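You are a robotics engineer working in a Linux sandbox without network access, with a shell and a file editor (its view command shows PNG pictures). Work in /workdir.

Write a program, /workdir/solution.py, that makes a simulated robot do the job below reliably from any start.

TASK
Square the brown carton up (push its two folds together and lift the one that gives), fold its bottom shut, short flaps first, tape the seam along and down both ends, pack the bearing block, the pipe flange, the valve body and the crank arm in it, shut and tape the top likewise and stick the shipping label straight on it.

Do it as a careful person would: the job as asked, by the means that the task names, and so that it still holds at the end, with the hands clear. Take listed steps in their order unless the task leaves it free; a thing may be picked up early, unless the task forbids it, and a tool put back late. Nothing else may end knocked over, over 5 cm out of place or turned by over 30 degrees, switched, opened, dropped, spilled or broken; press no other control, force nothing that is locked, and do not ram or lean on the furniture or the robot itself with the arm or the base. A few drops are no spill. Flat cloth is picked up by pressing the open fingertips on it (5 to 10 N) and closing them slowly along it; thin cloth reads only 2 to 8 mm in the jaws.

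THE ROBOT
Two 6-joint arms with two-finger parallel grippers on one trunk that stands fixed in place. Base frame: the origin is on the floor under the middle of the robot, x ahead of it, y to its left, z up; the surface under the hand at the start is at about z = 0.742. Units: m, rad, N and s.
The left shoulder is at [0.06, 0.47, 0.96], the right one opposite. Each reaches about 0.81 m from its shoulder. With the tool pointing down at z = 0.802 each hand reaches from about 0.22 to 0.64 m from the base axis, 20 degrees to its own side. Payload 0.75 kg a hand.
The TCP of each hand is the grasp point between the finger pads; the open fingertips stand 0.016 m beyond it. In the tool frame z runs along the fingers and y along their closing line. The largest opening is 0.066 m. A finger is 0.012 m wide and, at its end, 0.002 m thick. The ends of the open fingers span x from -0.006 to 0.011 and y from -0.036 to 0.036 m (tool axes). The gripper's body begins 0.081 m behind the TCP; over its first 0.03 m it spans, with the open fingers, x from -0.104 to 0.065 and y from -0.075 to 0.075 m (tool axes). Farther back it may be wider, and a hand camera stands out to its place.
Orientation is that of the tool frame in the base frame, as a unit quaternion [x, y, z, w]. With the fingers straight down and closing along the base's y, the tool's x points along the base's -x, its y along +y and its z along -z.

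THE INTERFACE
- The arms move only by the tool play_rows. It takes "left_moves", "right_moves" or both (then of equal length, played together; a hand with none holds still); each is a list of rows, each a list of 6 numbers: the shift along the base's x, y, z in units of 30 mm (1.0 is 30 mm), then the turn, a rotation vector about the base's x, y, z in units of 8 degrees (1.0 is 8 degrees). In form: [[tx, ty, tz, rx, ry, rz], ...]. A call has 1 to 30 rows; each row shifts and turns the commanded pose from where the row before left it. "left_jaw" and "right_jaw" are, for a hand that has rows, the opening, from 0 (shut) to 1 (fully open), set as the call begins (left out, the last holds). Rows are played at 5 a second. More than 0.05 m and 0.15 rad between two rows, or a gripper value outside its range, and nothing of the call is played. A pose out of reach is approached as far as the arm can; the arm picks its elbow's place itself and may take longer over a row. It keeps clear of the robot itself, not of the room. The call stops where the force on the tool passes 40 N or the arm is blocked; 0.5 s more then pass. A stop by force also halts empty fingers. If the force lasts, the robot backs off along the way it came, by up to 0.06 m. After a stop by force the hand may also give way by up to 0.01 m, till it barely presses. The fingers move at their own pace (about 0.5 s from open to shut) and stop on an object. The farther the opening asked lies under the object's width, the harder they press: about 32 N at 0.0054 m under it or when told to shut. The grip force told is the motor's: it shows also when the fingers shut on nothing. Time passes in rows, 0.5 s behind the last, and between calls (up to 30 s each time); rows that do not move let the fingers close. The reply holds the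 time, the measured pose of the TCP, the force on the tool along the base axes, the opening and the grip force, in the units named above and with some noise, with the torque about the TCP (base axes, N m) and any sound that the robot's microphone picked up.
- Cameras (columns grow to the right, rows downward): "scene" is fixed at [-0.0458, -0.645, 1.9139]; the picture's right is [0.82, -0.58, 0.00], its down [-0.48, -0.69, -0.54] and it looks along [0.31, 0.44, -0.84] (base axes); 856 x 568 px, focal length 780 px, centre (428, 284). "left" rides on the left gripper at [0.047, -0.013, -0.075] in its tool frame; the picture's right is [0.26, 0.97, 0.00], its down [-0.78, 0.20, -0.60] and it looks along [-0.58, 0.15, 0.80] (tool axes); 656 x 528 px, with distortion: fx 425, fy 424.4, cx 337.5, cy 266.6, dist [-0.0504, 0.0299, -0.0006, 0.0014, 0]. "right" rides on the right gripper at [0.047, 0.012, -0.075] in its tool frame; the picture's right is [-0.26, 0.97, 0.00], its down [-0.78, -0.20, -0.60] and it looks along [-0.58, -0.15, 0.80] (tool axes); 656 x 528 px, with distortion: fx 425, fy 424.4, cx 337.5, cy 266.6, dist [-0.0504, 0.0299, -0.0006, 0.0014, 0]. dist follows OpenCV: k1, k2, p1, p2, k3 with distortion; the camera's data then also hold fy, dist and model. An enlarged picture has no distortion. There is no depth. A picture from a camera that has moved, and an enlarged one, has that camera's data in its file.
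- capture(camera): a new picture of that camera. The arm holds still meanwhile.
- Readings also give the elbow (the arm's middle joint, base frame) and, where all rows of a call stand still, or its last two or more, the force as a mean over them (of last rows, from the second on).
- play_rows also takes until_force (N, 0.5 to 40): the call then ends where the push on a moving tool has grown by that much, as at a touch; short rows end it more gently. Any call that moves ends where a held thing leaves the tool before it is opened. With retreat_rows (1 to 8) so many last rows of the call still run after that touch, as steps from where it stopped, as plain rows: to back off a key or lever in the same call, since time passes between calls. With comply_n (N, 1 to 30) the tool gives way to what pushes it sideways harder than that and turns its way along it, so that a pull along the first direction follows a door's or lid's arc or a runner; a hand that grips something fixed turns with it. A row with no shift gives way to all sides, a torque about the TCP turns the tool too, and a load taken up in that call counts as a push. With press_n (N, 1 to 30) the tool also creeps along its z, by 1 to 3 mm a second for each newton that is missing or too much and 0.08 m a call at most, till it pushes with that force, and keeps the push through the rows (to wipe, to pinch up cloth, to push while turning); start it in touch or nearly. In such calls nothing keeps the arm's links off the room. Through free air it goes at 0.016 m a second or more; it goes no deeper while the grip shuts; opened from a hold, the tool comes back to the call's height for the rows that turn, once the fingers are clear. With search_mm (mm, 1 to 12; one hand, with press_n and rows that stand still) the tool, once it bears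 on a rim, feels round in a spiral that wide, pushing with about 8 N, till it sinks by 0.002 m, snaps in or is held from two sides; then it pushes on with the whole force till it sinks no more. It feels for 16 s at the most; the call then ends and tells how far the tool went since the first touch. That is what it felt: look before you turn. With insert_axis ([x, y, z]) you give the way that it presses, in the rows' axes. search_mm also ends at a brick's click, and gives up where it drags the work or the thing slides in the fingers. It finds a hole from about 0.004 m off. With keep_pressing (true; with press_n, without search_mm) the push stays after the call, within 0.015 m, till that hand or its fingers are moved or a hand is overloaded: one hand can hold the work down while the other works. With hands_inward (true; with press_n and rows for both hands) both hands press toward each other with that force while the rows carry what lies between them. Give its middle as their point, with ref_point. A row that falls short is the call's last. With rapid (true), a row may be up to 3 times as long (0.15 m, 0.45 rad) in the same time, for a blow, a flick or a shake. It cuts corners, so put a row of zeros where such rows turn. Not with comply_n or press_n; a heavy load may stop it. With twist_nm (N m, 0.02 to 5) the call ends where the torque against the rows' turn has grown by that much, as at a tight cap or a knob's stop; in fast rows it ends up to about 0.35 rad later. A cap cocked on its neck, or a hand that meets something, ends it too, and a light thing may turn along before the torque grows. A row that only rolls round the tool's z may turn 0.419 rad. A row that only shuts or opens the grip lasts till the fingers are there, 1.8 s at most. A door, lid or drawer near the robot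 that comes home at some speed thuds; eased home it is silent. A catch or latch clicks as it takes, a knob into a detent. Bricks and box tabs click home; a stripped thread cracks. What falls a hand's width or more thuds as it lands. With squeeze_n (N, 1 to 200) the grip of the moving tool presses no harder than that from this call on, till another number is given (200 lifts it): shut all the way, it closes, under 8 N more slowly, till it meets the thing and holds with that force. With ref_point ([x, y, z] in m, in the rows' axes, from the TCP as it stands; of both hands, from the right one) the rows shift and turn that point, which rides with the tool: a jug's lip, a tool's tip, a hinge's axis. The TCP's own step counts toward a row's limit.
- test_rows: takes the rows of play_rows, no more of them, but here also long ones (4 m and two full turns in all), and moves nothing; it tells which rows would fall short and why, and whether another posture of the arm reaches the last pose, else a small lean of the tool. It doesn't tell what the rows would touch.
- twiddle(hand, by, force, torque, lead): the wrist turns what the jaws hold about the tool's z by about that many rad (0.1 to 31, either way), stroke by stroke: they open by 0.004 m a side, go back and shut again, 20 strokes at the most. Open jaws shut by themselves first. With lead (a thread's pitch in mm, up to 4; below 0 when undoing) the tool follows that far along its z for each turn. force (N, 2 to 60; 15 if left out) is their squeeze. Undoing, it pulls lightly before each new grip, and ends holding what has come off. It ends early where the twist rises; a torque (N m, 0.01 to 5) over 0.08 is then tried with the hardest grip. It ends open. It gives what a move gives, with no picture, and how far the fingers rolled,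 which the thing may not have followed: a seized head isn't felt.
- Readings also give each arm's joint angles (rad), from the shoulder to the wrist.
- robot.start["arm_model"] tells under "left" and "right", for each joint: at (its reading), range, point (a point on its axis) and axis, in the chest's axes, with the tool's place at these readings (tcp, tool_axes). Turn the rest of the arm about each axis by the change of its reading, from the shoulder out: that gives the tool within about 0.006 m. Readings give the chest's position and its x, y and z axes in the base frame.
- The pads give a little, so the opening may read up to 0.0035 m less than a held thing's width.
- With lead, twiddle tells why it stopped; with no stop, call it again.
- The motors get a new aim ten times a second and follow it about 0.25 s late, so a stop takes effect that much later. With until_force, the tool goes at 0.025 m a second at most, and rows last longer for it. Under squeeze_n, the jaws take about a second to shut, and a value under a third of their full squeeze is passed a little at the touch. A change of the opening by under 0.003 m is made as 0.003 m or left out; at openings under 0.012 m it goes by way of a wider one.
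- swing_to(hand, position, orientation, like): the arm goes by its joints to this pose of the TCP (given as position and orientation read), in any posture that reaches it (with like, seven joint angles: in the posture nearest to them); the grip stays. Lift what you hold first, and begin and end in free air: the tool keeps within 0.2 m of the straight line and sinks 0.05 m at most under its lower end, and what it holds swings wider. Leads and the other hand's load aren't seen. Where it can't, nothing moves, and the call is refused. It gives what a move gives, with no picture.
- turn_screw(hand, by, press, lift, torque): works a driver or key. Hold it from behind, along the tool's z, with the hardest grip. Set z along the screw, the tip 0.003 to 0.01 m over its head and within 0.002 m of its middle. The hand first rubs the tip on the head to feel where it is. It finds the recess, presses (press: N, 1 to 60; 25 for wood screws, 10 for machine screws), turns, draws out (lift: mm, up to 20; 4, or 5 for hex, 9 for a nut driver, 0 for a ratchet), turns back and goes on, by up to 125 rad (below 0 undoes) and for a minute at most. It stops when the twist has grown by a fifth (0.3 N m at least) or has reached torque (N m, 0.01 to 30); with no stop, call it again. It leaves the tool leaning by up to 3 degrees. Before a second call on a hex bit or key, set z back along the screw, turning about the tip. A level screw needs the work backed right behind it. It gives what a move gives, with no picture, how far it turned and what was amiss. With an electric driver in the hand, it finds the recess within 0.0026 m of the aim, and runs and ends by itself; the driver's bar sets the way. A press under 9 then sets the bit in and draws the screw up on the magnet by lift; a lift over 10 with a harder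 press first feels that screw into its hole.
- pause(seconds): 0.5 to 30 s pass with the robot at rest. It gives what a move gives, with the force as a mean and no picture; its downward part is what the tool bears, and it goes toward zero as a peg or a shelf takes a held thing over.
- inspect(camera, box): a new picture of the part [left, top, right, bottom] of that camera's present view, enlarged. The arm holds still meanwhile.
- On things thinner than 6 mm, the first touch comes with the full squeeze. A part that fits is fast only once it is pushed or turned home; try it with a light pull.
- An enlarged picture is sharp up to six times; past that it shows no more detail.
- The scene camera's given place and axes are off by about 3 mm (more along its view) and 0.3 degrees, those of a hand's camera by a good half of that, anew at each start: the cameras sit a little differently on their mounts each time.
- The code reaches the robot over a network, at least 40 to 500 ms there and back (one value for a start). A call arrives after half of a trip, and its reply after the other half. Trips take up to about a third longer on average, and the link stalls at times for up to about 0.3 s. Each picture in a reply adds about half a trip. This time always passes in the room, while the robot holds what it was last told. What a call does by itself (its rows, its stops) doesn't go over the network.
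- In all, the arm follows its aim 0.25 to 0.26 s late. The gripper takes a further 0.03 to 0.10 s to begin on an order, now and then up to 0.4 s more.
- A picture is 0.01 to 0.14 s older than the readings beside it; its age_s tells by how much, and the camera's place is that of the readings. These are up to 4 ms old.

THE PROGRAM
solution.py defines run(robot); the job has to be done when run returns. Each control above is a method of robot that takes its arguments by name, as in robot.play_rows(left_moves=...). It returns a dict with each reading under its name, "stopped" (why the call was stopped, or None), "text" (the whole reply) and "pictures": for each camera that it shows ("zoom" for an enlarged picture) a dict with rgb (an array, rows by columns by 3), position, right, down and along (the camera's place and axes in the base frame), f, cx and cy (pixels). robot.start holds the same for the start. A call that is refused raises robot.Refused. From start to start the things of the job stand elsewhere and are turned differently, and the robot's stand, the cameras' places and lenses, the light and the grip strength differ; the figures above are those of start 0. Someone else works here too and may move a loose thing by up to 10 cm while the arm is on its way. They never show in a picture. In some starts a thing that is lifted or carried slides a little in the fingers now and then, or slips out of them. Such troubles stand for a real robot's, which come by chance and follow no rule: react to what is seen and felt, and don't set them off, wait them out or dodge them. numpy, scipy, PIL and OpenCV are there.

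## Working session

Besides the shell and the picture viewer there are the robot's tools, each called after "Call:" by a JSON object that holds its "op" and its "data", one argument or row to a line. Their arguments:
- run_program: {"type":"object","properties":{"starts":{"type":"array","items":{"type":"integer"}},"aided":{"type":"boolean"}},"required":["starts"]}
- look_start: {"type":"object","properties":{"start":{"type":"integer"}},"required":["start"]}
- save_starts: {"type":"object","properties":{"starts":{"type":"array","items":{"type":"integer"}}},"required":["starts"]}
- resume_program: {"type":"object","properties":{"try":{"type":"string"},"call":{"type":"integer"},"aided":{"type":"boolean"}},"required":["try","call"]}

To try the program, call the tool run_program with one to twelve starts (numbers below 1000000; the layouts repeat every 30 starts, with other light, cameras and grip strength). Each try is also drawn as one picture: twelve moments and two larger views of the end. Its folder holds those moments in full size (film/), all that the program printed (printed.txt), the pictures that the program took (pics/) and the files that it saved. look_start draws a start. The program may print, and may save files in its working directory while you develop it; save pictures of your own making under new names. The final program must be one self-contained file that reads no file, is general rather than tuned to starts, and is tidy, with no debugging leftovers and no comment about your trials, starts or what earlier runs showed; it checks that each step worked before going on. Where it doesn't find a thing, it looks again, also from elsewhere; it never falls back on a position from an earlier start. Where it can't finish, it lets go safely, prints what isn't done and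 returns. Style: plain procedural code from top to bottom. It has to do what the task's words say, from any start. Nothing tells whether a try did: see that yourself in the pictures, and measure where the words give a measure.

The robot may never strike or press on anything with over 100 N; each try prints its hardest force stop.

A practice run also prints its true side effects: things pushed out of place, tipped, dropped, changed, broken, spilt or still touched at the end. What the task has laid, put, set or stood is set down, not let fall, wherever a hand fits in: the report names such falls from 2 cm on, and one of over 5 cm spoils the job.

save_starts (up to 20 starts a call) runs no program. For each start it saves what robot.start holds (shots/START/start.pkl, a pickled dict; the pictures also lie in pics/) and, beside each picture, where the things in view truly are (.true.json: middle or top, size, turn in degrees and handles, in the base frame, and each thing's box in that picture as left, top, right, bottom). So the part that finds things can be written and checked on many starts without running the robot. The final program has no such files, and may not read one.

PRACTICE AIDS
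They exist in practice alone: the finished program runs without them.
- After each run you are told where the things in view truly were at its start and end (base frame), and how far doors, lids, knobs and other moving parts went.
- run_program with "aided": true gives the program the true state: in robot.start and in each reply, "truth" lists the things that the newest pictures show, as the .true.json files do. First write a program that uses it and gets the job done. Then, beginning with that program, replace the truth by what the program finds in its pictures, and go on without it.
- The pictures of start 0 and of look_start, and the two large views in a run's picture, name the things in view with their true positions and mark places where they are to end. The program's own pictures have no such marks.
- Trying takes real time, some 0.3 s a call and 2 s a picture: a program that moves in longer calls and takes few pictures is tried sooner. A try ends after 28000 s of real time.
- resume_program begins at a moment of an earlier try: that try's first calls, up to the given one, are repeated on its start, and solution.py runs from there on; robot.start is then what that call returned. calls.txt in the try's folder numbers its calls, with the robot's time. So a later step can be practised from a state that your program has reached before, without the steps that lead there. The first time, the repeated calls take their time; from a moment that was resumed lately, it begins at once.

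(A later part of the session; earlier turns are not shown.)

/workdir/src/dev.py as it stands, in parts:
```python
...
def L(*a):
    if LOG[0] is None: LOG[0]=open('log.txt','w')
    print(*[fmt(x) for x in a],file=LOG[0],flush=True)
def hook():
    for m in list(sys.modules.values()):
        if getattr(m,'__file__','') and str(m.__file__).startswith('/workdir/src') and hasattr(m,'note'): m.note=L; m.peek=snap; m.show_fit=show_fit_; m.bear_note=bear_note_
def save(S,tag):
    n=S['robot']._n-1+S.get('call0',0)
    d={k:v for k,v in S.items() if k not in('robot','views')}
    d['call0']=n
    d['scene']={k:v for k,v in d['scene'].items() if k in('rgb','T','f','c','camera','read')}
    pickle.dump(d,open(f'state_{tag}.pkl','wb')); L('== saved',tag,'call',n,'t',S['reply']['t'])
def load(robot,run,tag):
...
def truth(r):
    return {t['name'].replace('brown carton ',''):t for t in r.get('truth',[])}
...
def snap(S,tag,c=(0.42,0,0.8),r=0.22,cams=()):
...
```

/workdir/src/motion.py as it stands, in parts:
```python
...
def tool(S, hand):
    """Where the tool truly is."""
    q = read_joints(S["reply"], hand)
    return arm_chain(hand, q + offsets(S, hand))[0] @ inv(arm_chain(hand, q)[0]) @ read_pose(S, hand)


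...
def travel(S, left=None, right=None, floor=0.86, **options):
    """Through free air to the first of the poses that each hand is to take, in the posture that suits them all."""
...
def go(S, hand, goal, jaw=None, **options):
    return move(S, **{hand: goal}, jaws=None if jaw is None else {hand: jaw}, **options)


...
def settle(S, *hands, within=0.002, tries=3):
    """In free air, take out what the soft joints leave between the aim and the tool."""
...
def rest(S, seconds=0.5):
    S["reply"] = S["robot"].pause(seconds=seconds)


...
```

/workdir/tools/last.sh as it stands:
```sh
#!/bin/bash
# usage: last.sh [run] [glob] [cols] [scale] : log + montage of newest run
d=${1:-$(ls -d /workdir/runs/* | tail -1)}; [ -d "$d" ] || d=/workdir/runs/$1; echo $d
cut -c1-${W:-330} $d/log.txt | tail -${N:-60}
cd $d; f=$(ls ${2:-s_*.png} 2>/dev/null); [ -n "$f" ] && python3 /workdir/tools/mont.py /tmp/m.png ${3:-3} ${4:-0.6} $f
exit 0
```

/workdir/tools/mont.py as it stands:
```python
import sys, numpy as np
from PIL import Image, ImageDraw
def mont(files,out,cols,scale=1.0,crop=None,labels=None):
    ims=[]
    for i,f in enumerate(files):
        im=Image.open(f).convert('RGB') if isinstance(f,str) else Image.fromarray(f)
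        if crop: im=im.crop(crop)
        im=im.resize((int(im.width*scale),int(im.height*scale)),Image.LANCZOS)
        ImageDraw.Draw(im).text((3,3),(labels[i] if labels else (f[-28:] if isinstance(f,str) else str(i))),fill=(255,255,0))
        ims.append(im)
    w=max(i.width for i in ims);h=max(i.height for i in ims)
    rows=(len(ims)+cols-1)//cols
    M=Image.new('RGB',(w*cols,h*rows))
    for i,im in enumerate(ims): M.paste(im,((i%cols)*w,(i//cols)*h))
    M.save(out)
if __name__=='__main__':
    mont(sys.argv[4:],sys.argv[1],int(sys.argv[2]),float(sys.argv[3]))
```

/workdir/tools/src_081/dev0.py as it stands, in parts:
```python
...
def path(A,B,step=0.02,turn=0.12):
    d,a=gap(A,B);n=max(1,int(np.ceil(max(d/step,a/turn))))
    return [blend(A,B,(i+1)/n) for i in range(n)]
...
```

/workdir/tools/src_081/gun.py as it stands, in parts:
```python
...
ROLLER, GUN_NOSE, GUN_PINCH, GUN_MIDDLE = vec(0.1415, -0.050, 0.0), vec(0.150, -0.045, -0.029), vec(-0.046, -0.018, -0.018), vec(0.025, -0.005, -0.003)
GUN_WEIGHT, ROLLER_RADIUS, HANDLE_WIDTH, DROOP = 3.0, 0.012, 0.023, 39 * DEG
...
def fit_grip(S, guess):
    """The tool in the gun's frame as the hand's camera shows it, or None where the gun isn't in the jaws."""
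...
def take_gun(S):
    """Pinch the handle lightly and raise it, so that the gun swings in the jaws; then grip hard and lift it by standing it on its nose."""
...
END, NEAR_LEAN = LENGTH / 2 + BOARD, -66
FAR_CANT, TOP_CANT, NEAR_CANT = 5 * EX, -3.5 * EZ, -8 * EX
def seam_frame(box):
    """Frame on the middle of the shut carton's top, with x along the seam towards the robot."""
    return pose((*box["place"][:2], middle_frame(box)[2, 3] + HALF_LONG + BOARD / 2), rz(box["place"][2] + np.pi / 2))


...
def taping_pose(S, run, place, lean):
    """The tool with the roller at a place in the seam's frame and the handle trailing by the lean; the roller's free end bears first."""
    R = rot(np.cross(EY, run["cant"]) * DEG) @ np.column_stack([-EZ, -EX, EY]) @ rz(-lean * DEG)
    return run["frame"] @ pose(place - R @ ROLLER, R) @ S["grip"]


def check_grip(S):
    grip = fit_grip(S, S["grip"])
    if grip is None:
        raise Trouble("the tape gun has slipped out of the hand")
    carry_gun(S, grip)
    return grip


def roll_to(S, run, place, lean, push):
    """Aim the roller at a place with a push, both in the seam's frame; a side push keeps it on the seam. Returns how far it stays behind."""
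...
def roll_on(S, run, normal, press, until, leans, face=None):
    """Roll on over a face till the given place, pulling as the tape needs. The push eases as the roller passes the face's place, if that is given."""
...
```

View /tmp/m.png

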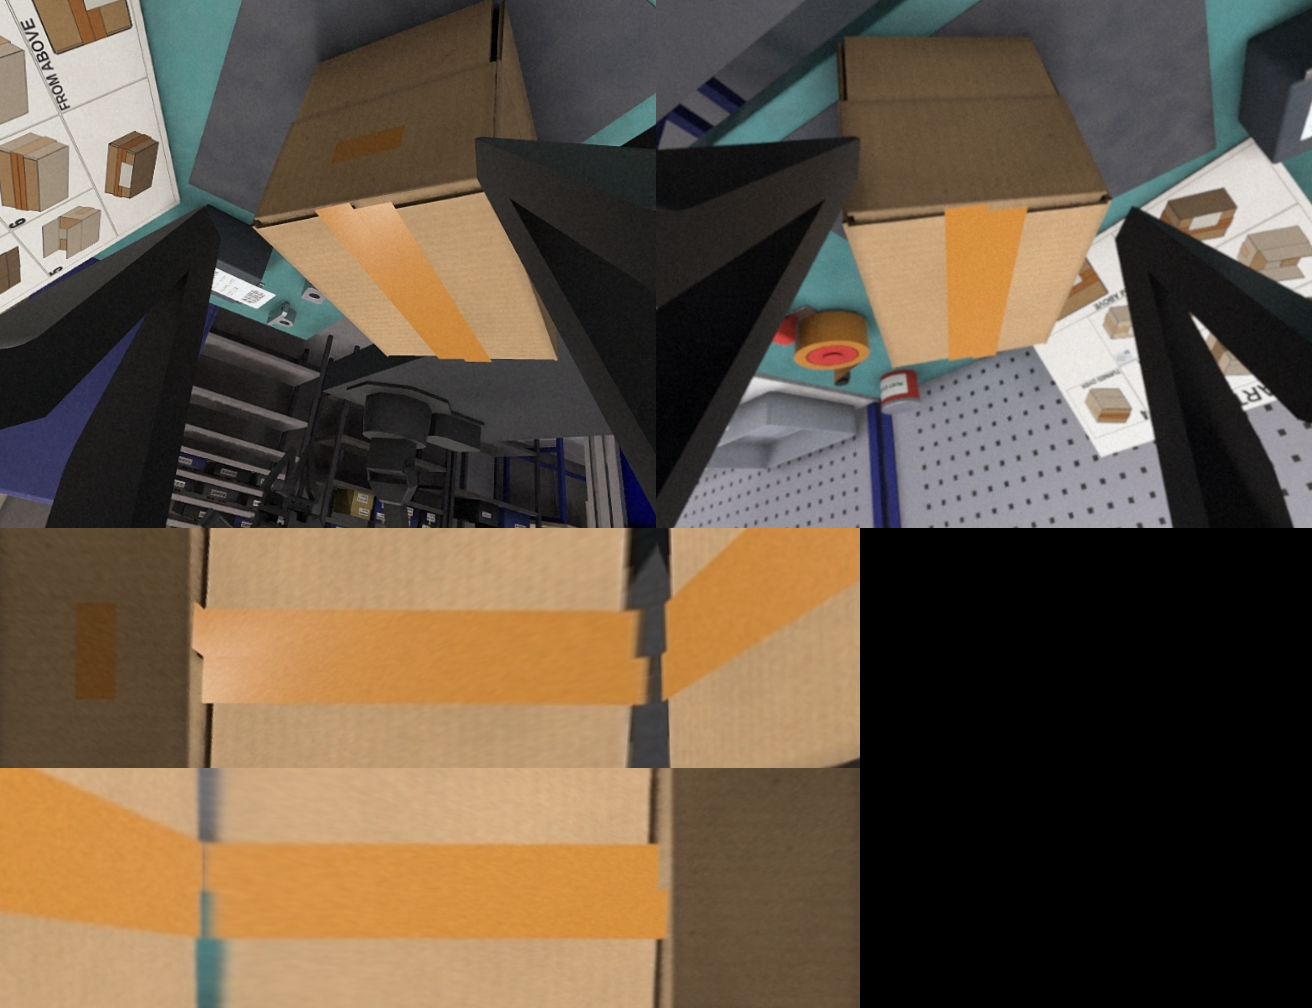

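```bash
cd /workdir
cat > solution.py <<'EOF'
import sys; sys.path[:0]=['/workdir/src','/workdir/tools']
from main import *
from dev import *
hook()
def gt(S):
    t=truth(S['reply']).get('red tape gun'); return t and (t['centre'],t['yaw'],t['tilt'])
def run(robot):
    S=load(robot,'085_start1','long1')
    box=S['box']; take_gun(S)
    run, start = {"frame": seam_frame(box), "cant": FAR_CANT, "drag": 1.0, "aside": 0.0, "rips": []}, vec(-END - 0.035, 0, -0.054)
    travel(S, right=taping_pose(S, run, vec(start[0], 0.08, 0.035), 0), floor=run["frame"][2, 3] + 0.2)
    rest(S); check_grip(S); save(S,'gun')
    for cant,force in ((5,3.3),(10,3.3),(5,5.0),(10,5.0)):
        L('-- pass',cant,force); run['cant']=cant*EX; run['drag']=1.0
        go(S, "right", [taping_pose(S, run, start * vec(1, 0, 0), 0), taping_pose(S, run, start, 0)], step=0.015)
        settle(S, "right"); check_grip(S)
        go(S, "right", taping_pose(S, run, start + 0.017 * EX, 0), step=0.005)
        for press in (1.5, force):
            roll_to(S, run, start + 0.023 * EX, 0, press * EX)
        roll_on(S, run, EX, force, -0.033, (0, -1), -END - ROLLER_RADIUS)
        rest(S); g=fit_grip(S,S['grip']); G=inv(run['frame'])@tool(S,'right')@inv(g)
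        L('roller',at(G,ROLLER)*1000,'axis',G[:3,2],'handle',G[:3,0])
        snap(S,'p',c=at(run['frame'],(-END,0,0)),r=.08)
        roll_on(S, run, EX, force, -0.012, (-1, -2), -END - ROLLER_RADIUS)
        roll_to(S, run, start*vec(1,0,0.2), 0, 0*EX)
EOF
```

```text
(no output)
```

Call:
{"op": "resume_program", "data": {
  "try": "085_start1",
  "call": 227,
  "aided": true
}}

```text
start 1: the program ran to its end; ended at 504 s after 75 calls; force stops 0; side effects: ct box back bottom is still touched; ct box front bottom is still touched; ct gun is still touched; picture: runs/087_start1/film.png
truly, at the start (base frame, m): brown carton middle [0.473, 0.07, 0.744], turned -94.0 degrees; bearing block middle [0.339, 0.483, 0.754], turned -94.0 degrees; brown carton inside top [0.428, 0.073, 0.82], turned -94.0 degrees; pipe flange middle [0.317, -0.331, 0.756], turned 78.0 degrees; valve body middle [0.346, 0.31, 0.757], turned 95.0 degrees; crank arm middle [0.289, -0.498, 0.752], turned 91.0 degrees; shipping label middle [0.474, 0.306, 0.815], turned -95.0 degrees; brown carton back bottom flap middle [0.373, -0.073, 0.753], turned to 0.0 degrees (shut 90.0, open 0.0); brown carton back wall middle [0.462, -0.08, 0.753], turned to 178.0 degrees (shut 90.0, open 0.0); brown carton front bottom flap middle [0.384, 0.076, 0.744], turned to 0.0 degrees (shut 90.0, open 0.0); brown carton back top flap middle [0.55, -0.086, 0.753], turned to 0.0 degrees (shut 90.0, open 0.0); label feeder middle [0.5, 0.304, 0.777], turned -95.0 degrees; brown carton left bottom flap middle [0.39, 0.111, 0.75], turned to 0.0 degrees (shut 90.0, open 0.0); brown carton left wall middle [0.475, 0.105, 0.75], turned to 2.0 degrees (shut 90.0, open 0.0); brown carton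 front top flap middle [0.561, 0.063, 0.744], turned to 0.0 degrees (shut 90.0, open 0.0); brown carton left top flap middle [0.56, 0.099, 0.75], turned to 0.0 degrees (shut 90.0, open 0.0)
truly, at the end (base frame, m): brown carton middle [0.419, 0.007, 0.868], turned 148.0 degrees; bearing block middle [0.339, 0.483, 0.754], turned -94.0 degrees; brown carton inside top [0.378, -0.058, 0.913], turned 148.0 degrees; pipe flange middle [0.317, -0.331, 0.756], turned 78.0 degrees; valve body middle [0.346, 0.31, 0.757], turned 95.0 degrees; shipping label middle [0.474, 0.306, 0.815], turned -95.0 degrees; brown carton right bottom flap middle [0.313, -0.018, 0.913], turned to 93.3 degrees (shut 90.0, open 0.0); brown carton back bottom flap middle [0.353, -0.087, 0.919], turned to 90.4 degrees (shut 90.0, open 0.0); brown carton right wall middle [0.281, 0.003, 0.868], turned to 87.6 degrees (shut 90.0, open 0.0); brown carton front bottom flap middle [0.399, -0.025, 0.919], turned to 90.3 degrees (shut 90.0, open 0.0); red tape gun middle [0.54, -0.162, 1.05], turned 57.0 degrees; brown carton back wall middle [0.333, -0.12, 0.868], turned to 92.4 degrees (shut 90.0, open 0.0); brown carton left bottom flap middle [0.439, -0.094, 0.915], turned to 90.9 degrees (shut 90.0, open 0.0); brown carton right top flap middle [0.281, 0.003, 0.783], turned to -0.0 degrees (shut 90.0, open 0.0); brown carton back top flap middle [0.333, -0.12, 0.78], turned to -0.1 degrees (shut 90.0, open 0.0); brown carton front top flap middle [0.419, 0.006, 0.78], turned to 1.8 degrees (shut 90.0, open 0.0)
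truly, parts that move: brown carton back bottom flap turns from 90 (shut) to 0 (open) degrees: 0 at the start, -0.8 to 90.4 on the way, 90.4 at the end; brown carton back wall turns from 90 (shut) to 0 (open) degrees: 178 at the start, 92.1 to 178 on the way, 92.4 at the end; brown carton front bottom flap turns from 90 (shut) to 0 (open) degrees: 0 at the start, -1.9 to 90.3 on the way, 90.3 at the end; brown carton back top flap turns from 90 (shut) to 0 (open) degrees: 0 at the start, -0.1 to 3.4 on the way, -0.1 at the end; brown carton left bottom flap turns from 90 (shut) to 0 (open) degrees: 0 at the start, 0 to 142.8 on the way, 90.9 at the end; brown carton left wall turns from 90 (shut) to 0 (open) degrees: 2 at the start, 2 to 87.9 on the way, 87.6 at the end; brown carton front top flap turns from 90 (shut) to 0 (open) degrees: 0 at the start, 0 to 4.3 on the way, 1.8 at the end; brown carton left top flap turns from 90 (shut) to 0 (open) degrees: 0 at the start, 0 to 0 on the way, -0 at the end
```

```bash
cd /workdir; grep -v "^spot\|^p \[" runs/087_start1/log.txt | cut -c1-150; N=0 tools/last.sh "" "s_*_p.png" 2 0.7
```

```text
raise 0.4276
swung [0.419, 0.007, 0.868] 148.0 90 fbf=90.3 kbf=90.4 kw=92.4 lbf=90.8 rbf=93.3 rw=87.6
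stood [0.419, 0.007, 0.868] 148.0 90 fbf=90.3 kbf=90.4 kw=92.4 lbf=90.8 rbf=93.3 rw=87.6
grip [-2.0335, -0.7941, 5.0518] [-0.3244, 1.1278, -0.355] 37.8719 [[1.4, 276, 121], [1.1, 281, 126], [1.7, 284, 121]]
== saved gun call 245 t 436.8
-- pass 5 3.3
grip [-0.4707, 0.1159, 0.5146] [-0.2982, -0.077, 0.003] 37.9508 [[-0.4, 279, 117], [-0.6, 283, 117], [-0.1, 280, 119]]
r -125 -54 L0 P 1.5 -0.3 0.0 lag 4 -3 2
r -125 -54 L0 P 3.3 -0.5 0.0 lag -9 -2 1 rip
r -125 -44 L0 P 3.3 -0.6 1.0 lag -10 -0 -1
r -125 -33 L-1 P 3.3 -0.6 0.9 lag -10 -2 -1 rip
grip [-0.0278, -0.4252, -0.8609] [0.1601, -0.7068, -4.3948] 38.5335 [[-0.5, 283, 136], [-0.7, 283, 138], [-0.1, 283, 134]]
roller [-130.442, 1.8747, -33.0388] axis [0.0974, 0.9952, -0.0076] handle [-0.07, -0.0007, -0.9975]
r -125 -21 L-1 P 3.3 -0.5 0.7 lag -10 1 0 rip
r -125 -11 L-2 P 3.3 -0.4 0.8 lag -10 0 -2
r -148 -10 L0 P 0.0 -0.5 0.0 lag 1 -1 2
-- pass 10 3.3
grip [-1.3042, -0.3979, -0.5684] [0.0886, -1.3445, -0.708] 39.2858 [[-1.3, 286, 138], [-1.3, 290, 143], [-1.1, 285, 139]]
r -125 -54 L0 P 1.5 -0.6 0.0 lag 4 -1 0
r -125 -54 L0 P 3.3 -0.6 0.0 lag -5 -0 1 rip
r -125 -43 L0 P 3.3 -0.4 1.0 lag -9 2 -2
r -125 -33 L-1 P 3.3 -0.2 0.6 lag -9 2 -1
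grip [0.3421, 0.1632, -0.0584] [-0.1879, -7.7802, -5.4649] 46.8685 [[-7.4, 310, 146], [-7.8, 314, 150], [-2.2, 311, 124]]
roller [-138.5002, -23.6173, -32.343] axis [0.1873, 0.973, -0.1346] handle [-0.1077, -0.1159, -0.9874]
r -125 -21 L-1 P 3.3 -0.1 0.5 lag -9 1 1
r -125 -11 L-2 P 3.3 -0.0 0.6 lag -9 1 -0
r -148 -10 L0 P 0.0 -0.3 0.0 lag 0 -3 0
-- pass 5 5.0
grip [-0.0748, 0.0098, 0.5071] [-0.0883, -5.8617, -0.1888] 45.1459 [[-5.9, 305, 149], [-6.0, 307, 147], [-5.8, 311, 146]]
r -125 -54 L0 P 1.5 -0.2 0.0 lag 5 1 -3
r -125 -54 L0 P 5.0 -0.2 0.0 lag -16 -0 -2 rip
r -125 -42 L0 P 5.0 -0.2 1.0 lag -18 1 -2
r -125 -33 L-1 P 5.0 -0.0 0.6 lag -18 1 -1 rip
grip [-1.9486, -0.6059, -1.3188] [0.3301, -3.6574, -7.3743] 48.4521 [[-4.0, 323, 143], [-4.3, 322, 143], [-3.7, 320, 151]]
roller [-134.0323, -9.4211, -36.3671] axis [0.0851, 0.9949, -0.0543] handle [-0.1181, -0.044, -0.992]
r -125 -21 L-1 P 5.0 0.1 0.3 lag -18 1 -2 rip
r -125 -11 L-2 P 5.0 0.0 -0.0 lag -18 -1 2
r -148 -10 L0 P 0.0 0.1 0.0 lag 3 0 0
-- pass 10 5.0
grip [-3.1453, -0.1309, -1.6761] [0.0258, -2.4757, 0.2914] 47.6253 [[-2.4, 320, 181], [-2.5, 325, 188], [-2.3, 329, 187]]
r -125 -54 L0 P 1.5 -0.1 0.0 lag 5 -2 2
r -125 -54 L0 P 5.0 -0.2 0.0 lag -14 -1 3
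r -125 -45 L0 P 5.0 -0.0 1.0 lag -15 2 2 rip
r -125 -33 L-1 P 5.0 0.2 1.3 lag -16 2 -0 rip
grip [-2.378, -0.2963, -0.1817] [0.1215, -6.314, -6.4145] 53.6923 [[-6.4, 323, 149], [-6.4, 320, 151], [-6.3, 323, 152]]
roller [-136.3288, -19.8648, -37.178] axis [0.1784, 0.9783, -0.1054] handle [-0.1153, -0.0856, -0.9896]
r -125 -21 L-1 P 5.0 0.3 1.3 lag -15 1 1
r -125 -11 L-2 P 5.0 0.5 1.4 lag -15 2 -0 rip
r -148 -10 L0 P 0.0 0.5 0.0 lag 1 -0 3
/workdir/runs/087_start1
```

View /tmp/m.png

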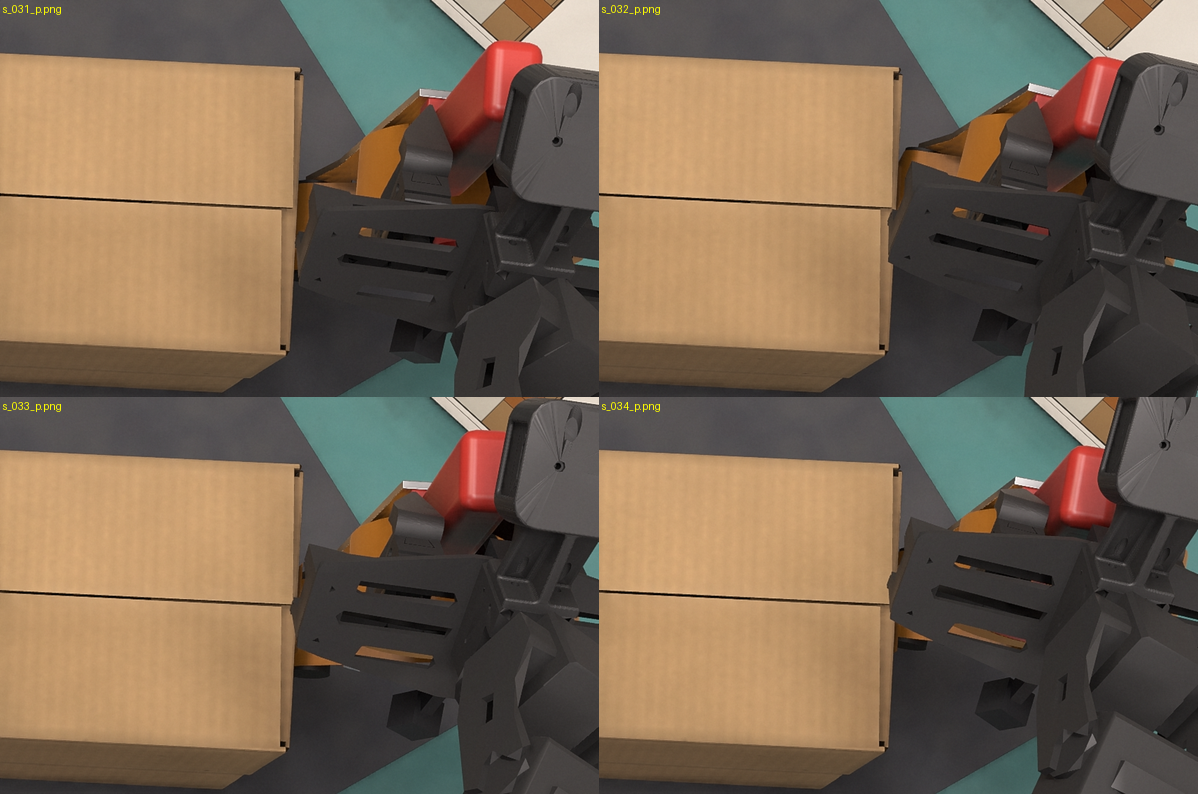

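```bash
cd /workdir; wc -l src/*.py
```

```text
   275 src/carton.py
   115 src/dev.py
    44 src/dev0.py
   186 src/flaps.py
   126 src/geom.py
   249 src/gun.py
   143 src/label.py
   108 src/main.py
   390 src/motion.py
   116 src/parts.py
    27 src/seam.py
   235 src/square.py
   103 src/survey.py
   152 src/things.py
   312 src/vision.py
  2581 total
```

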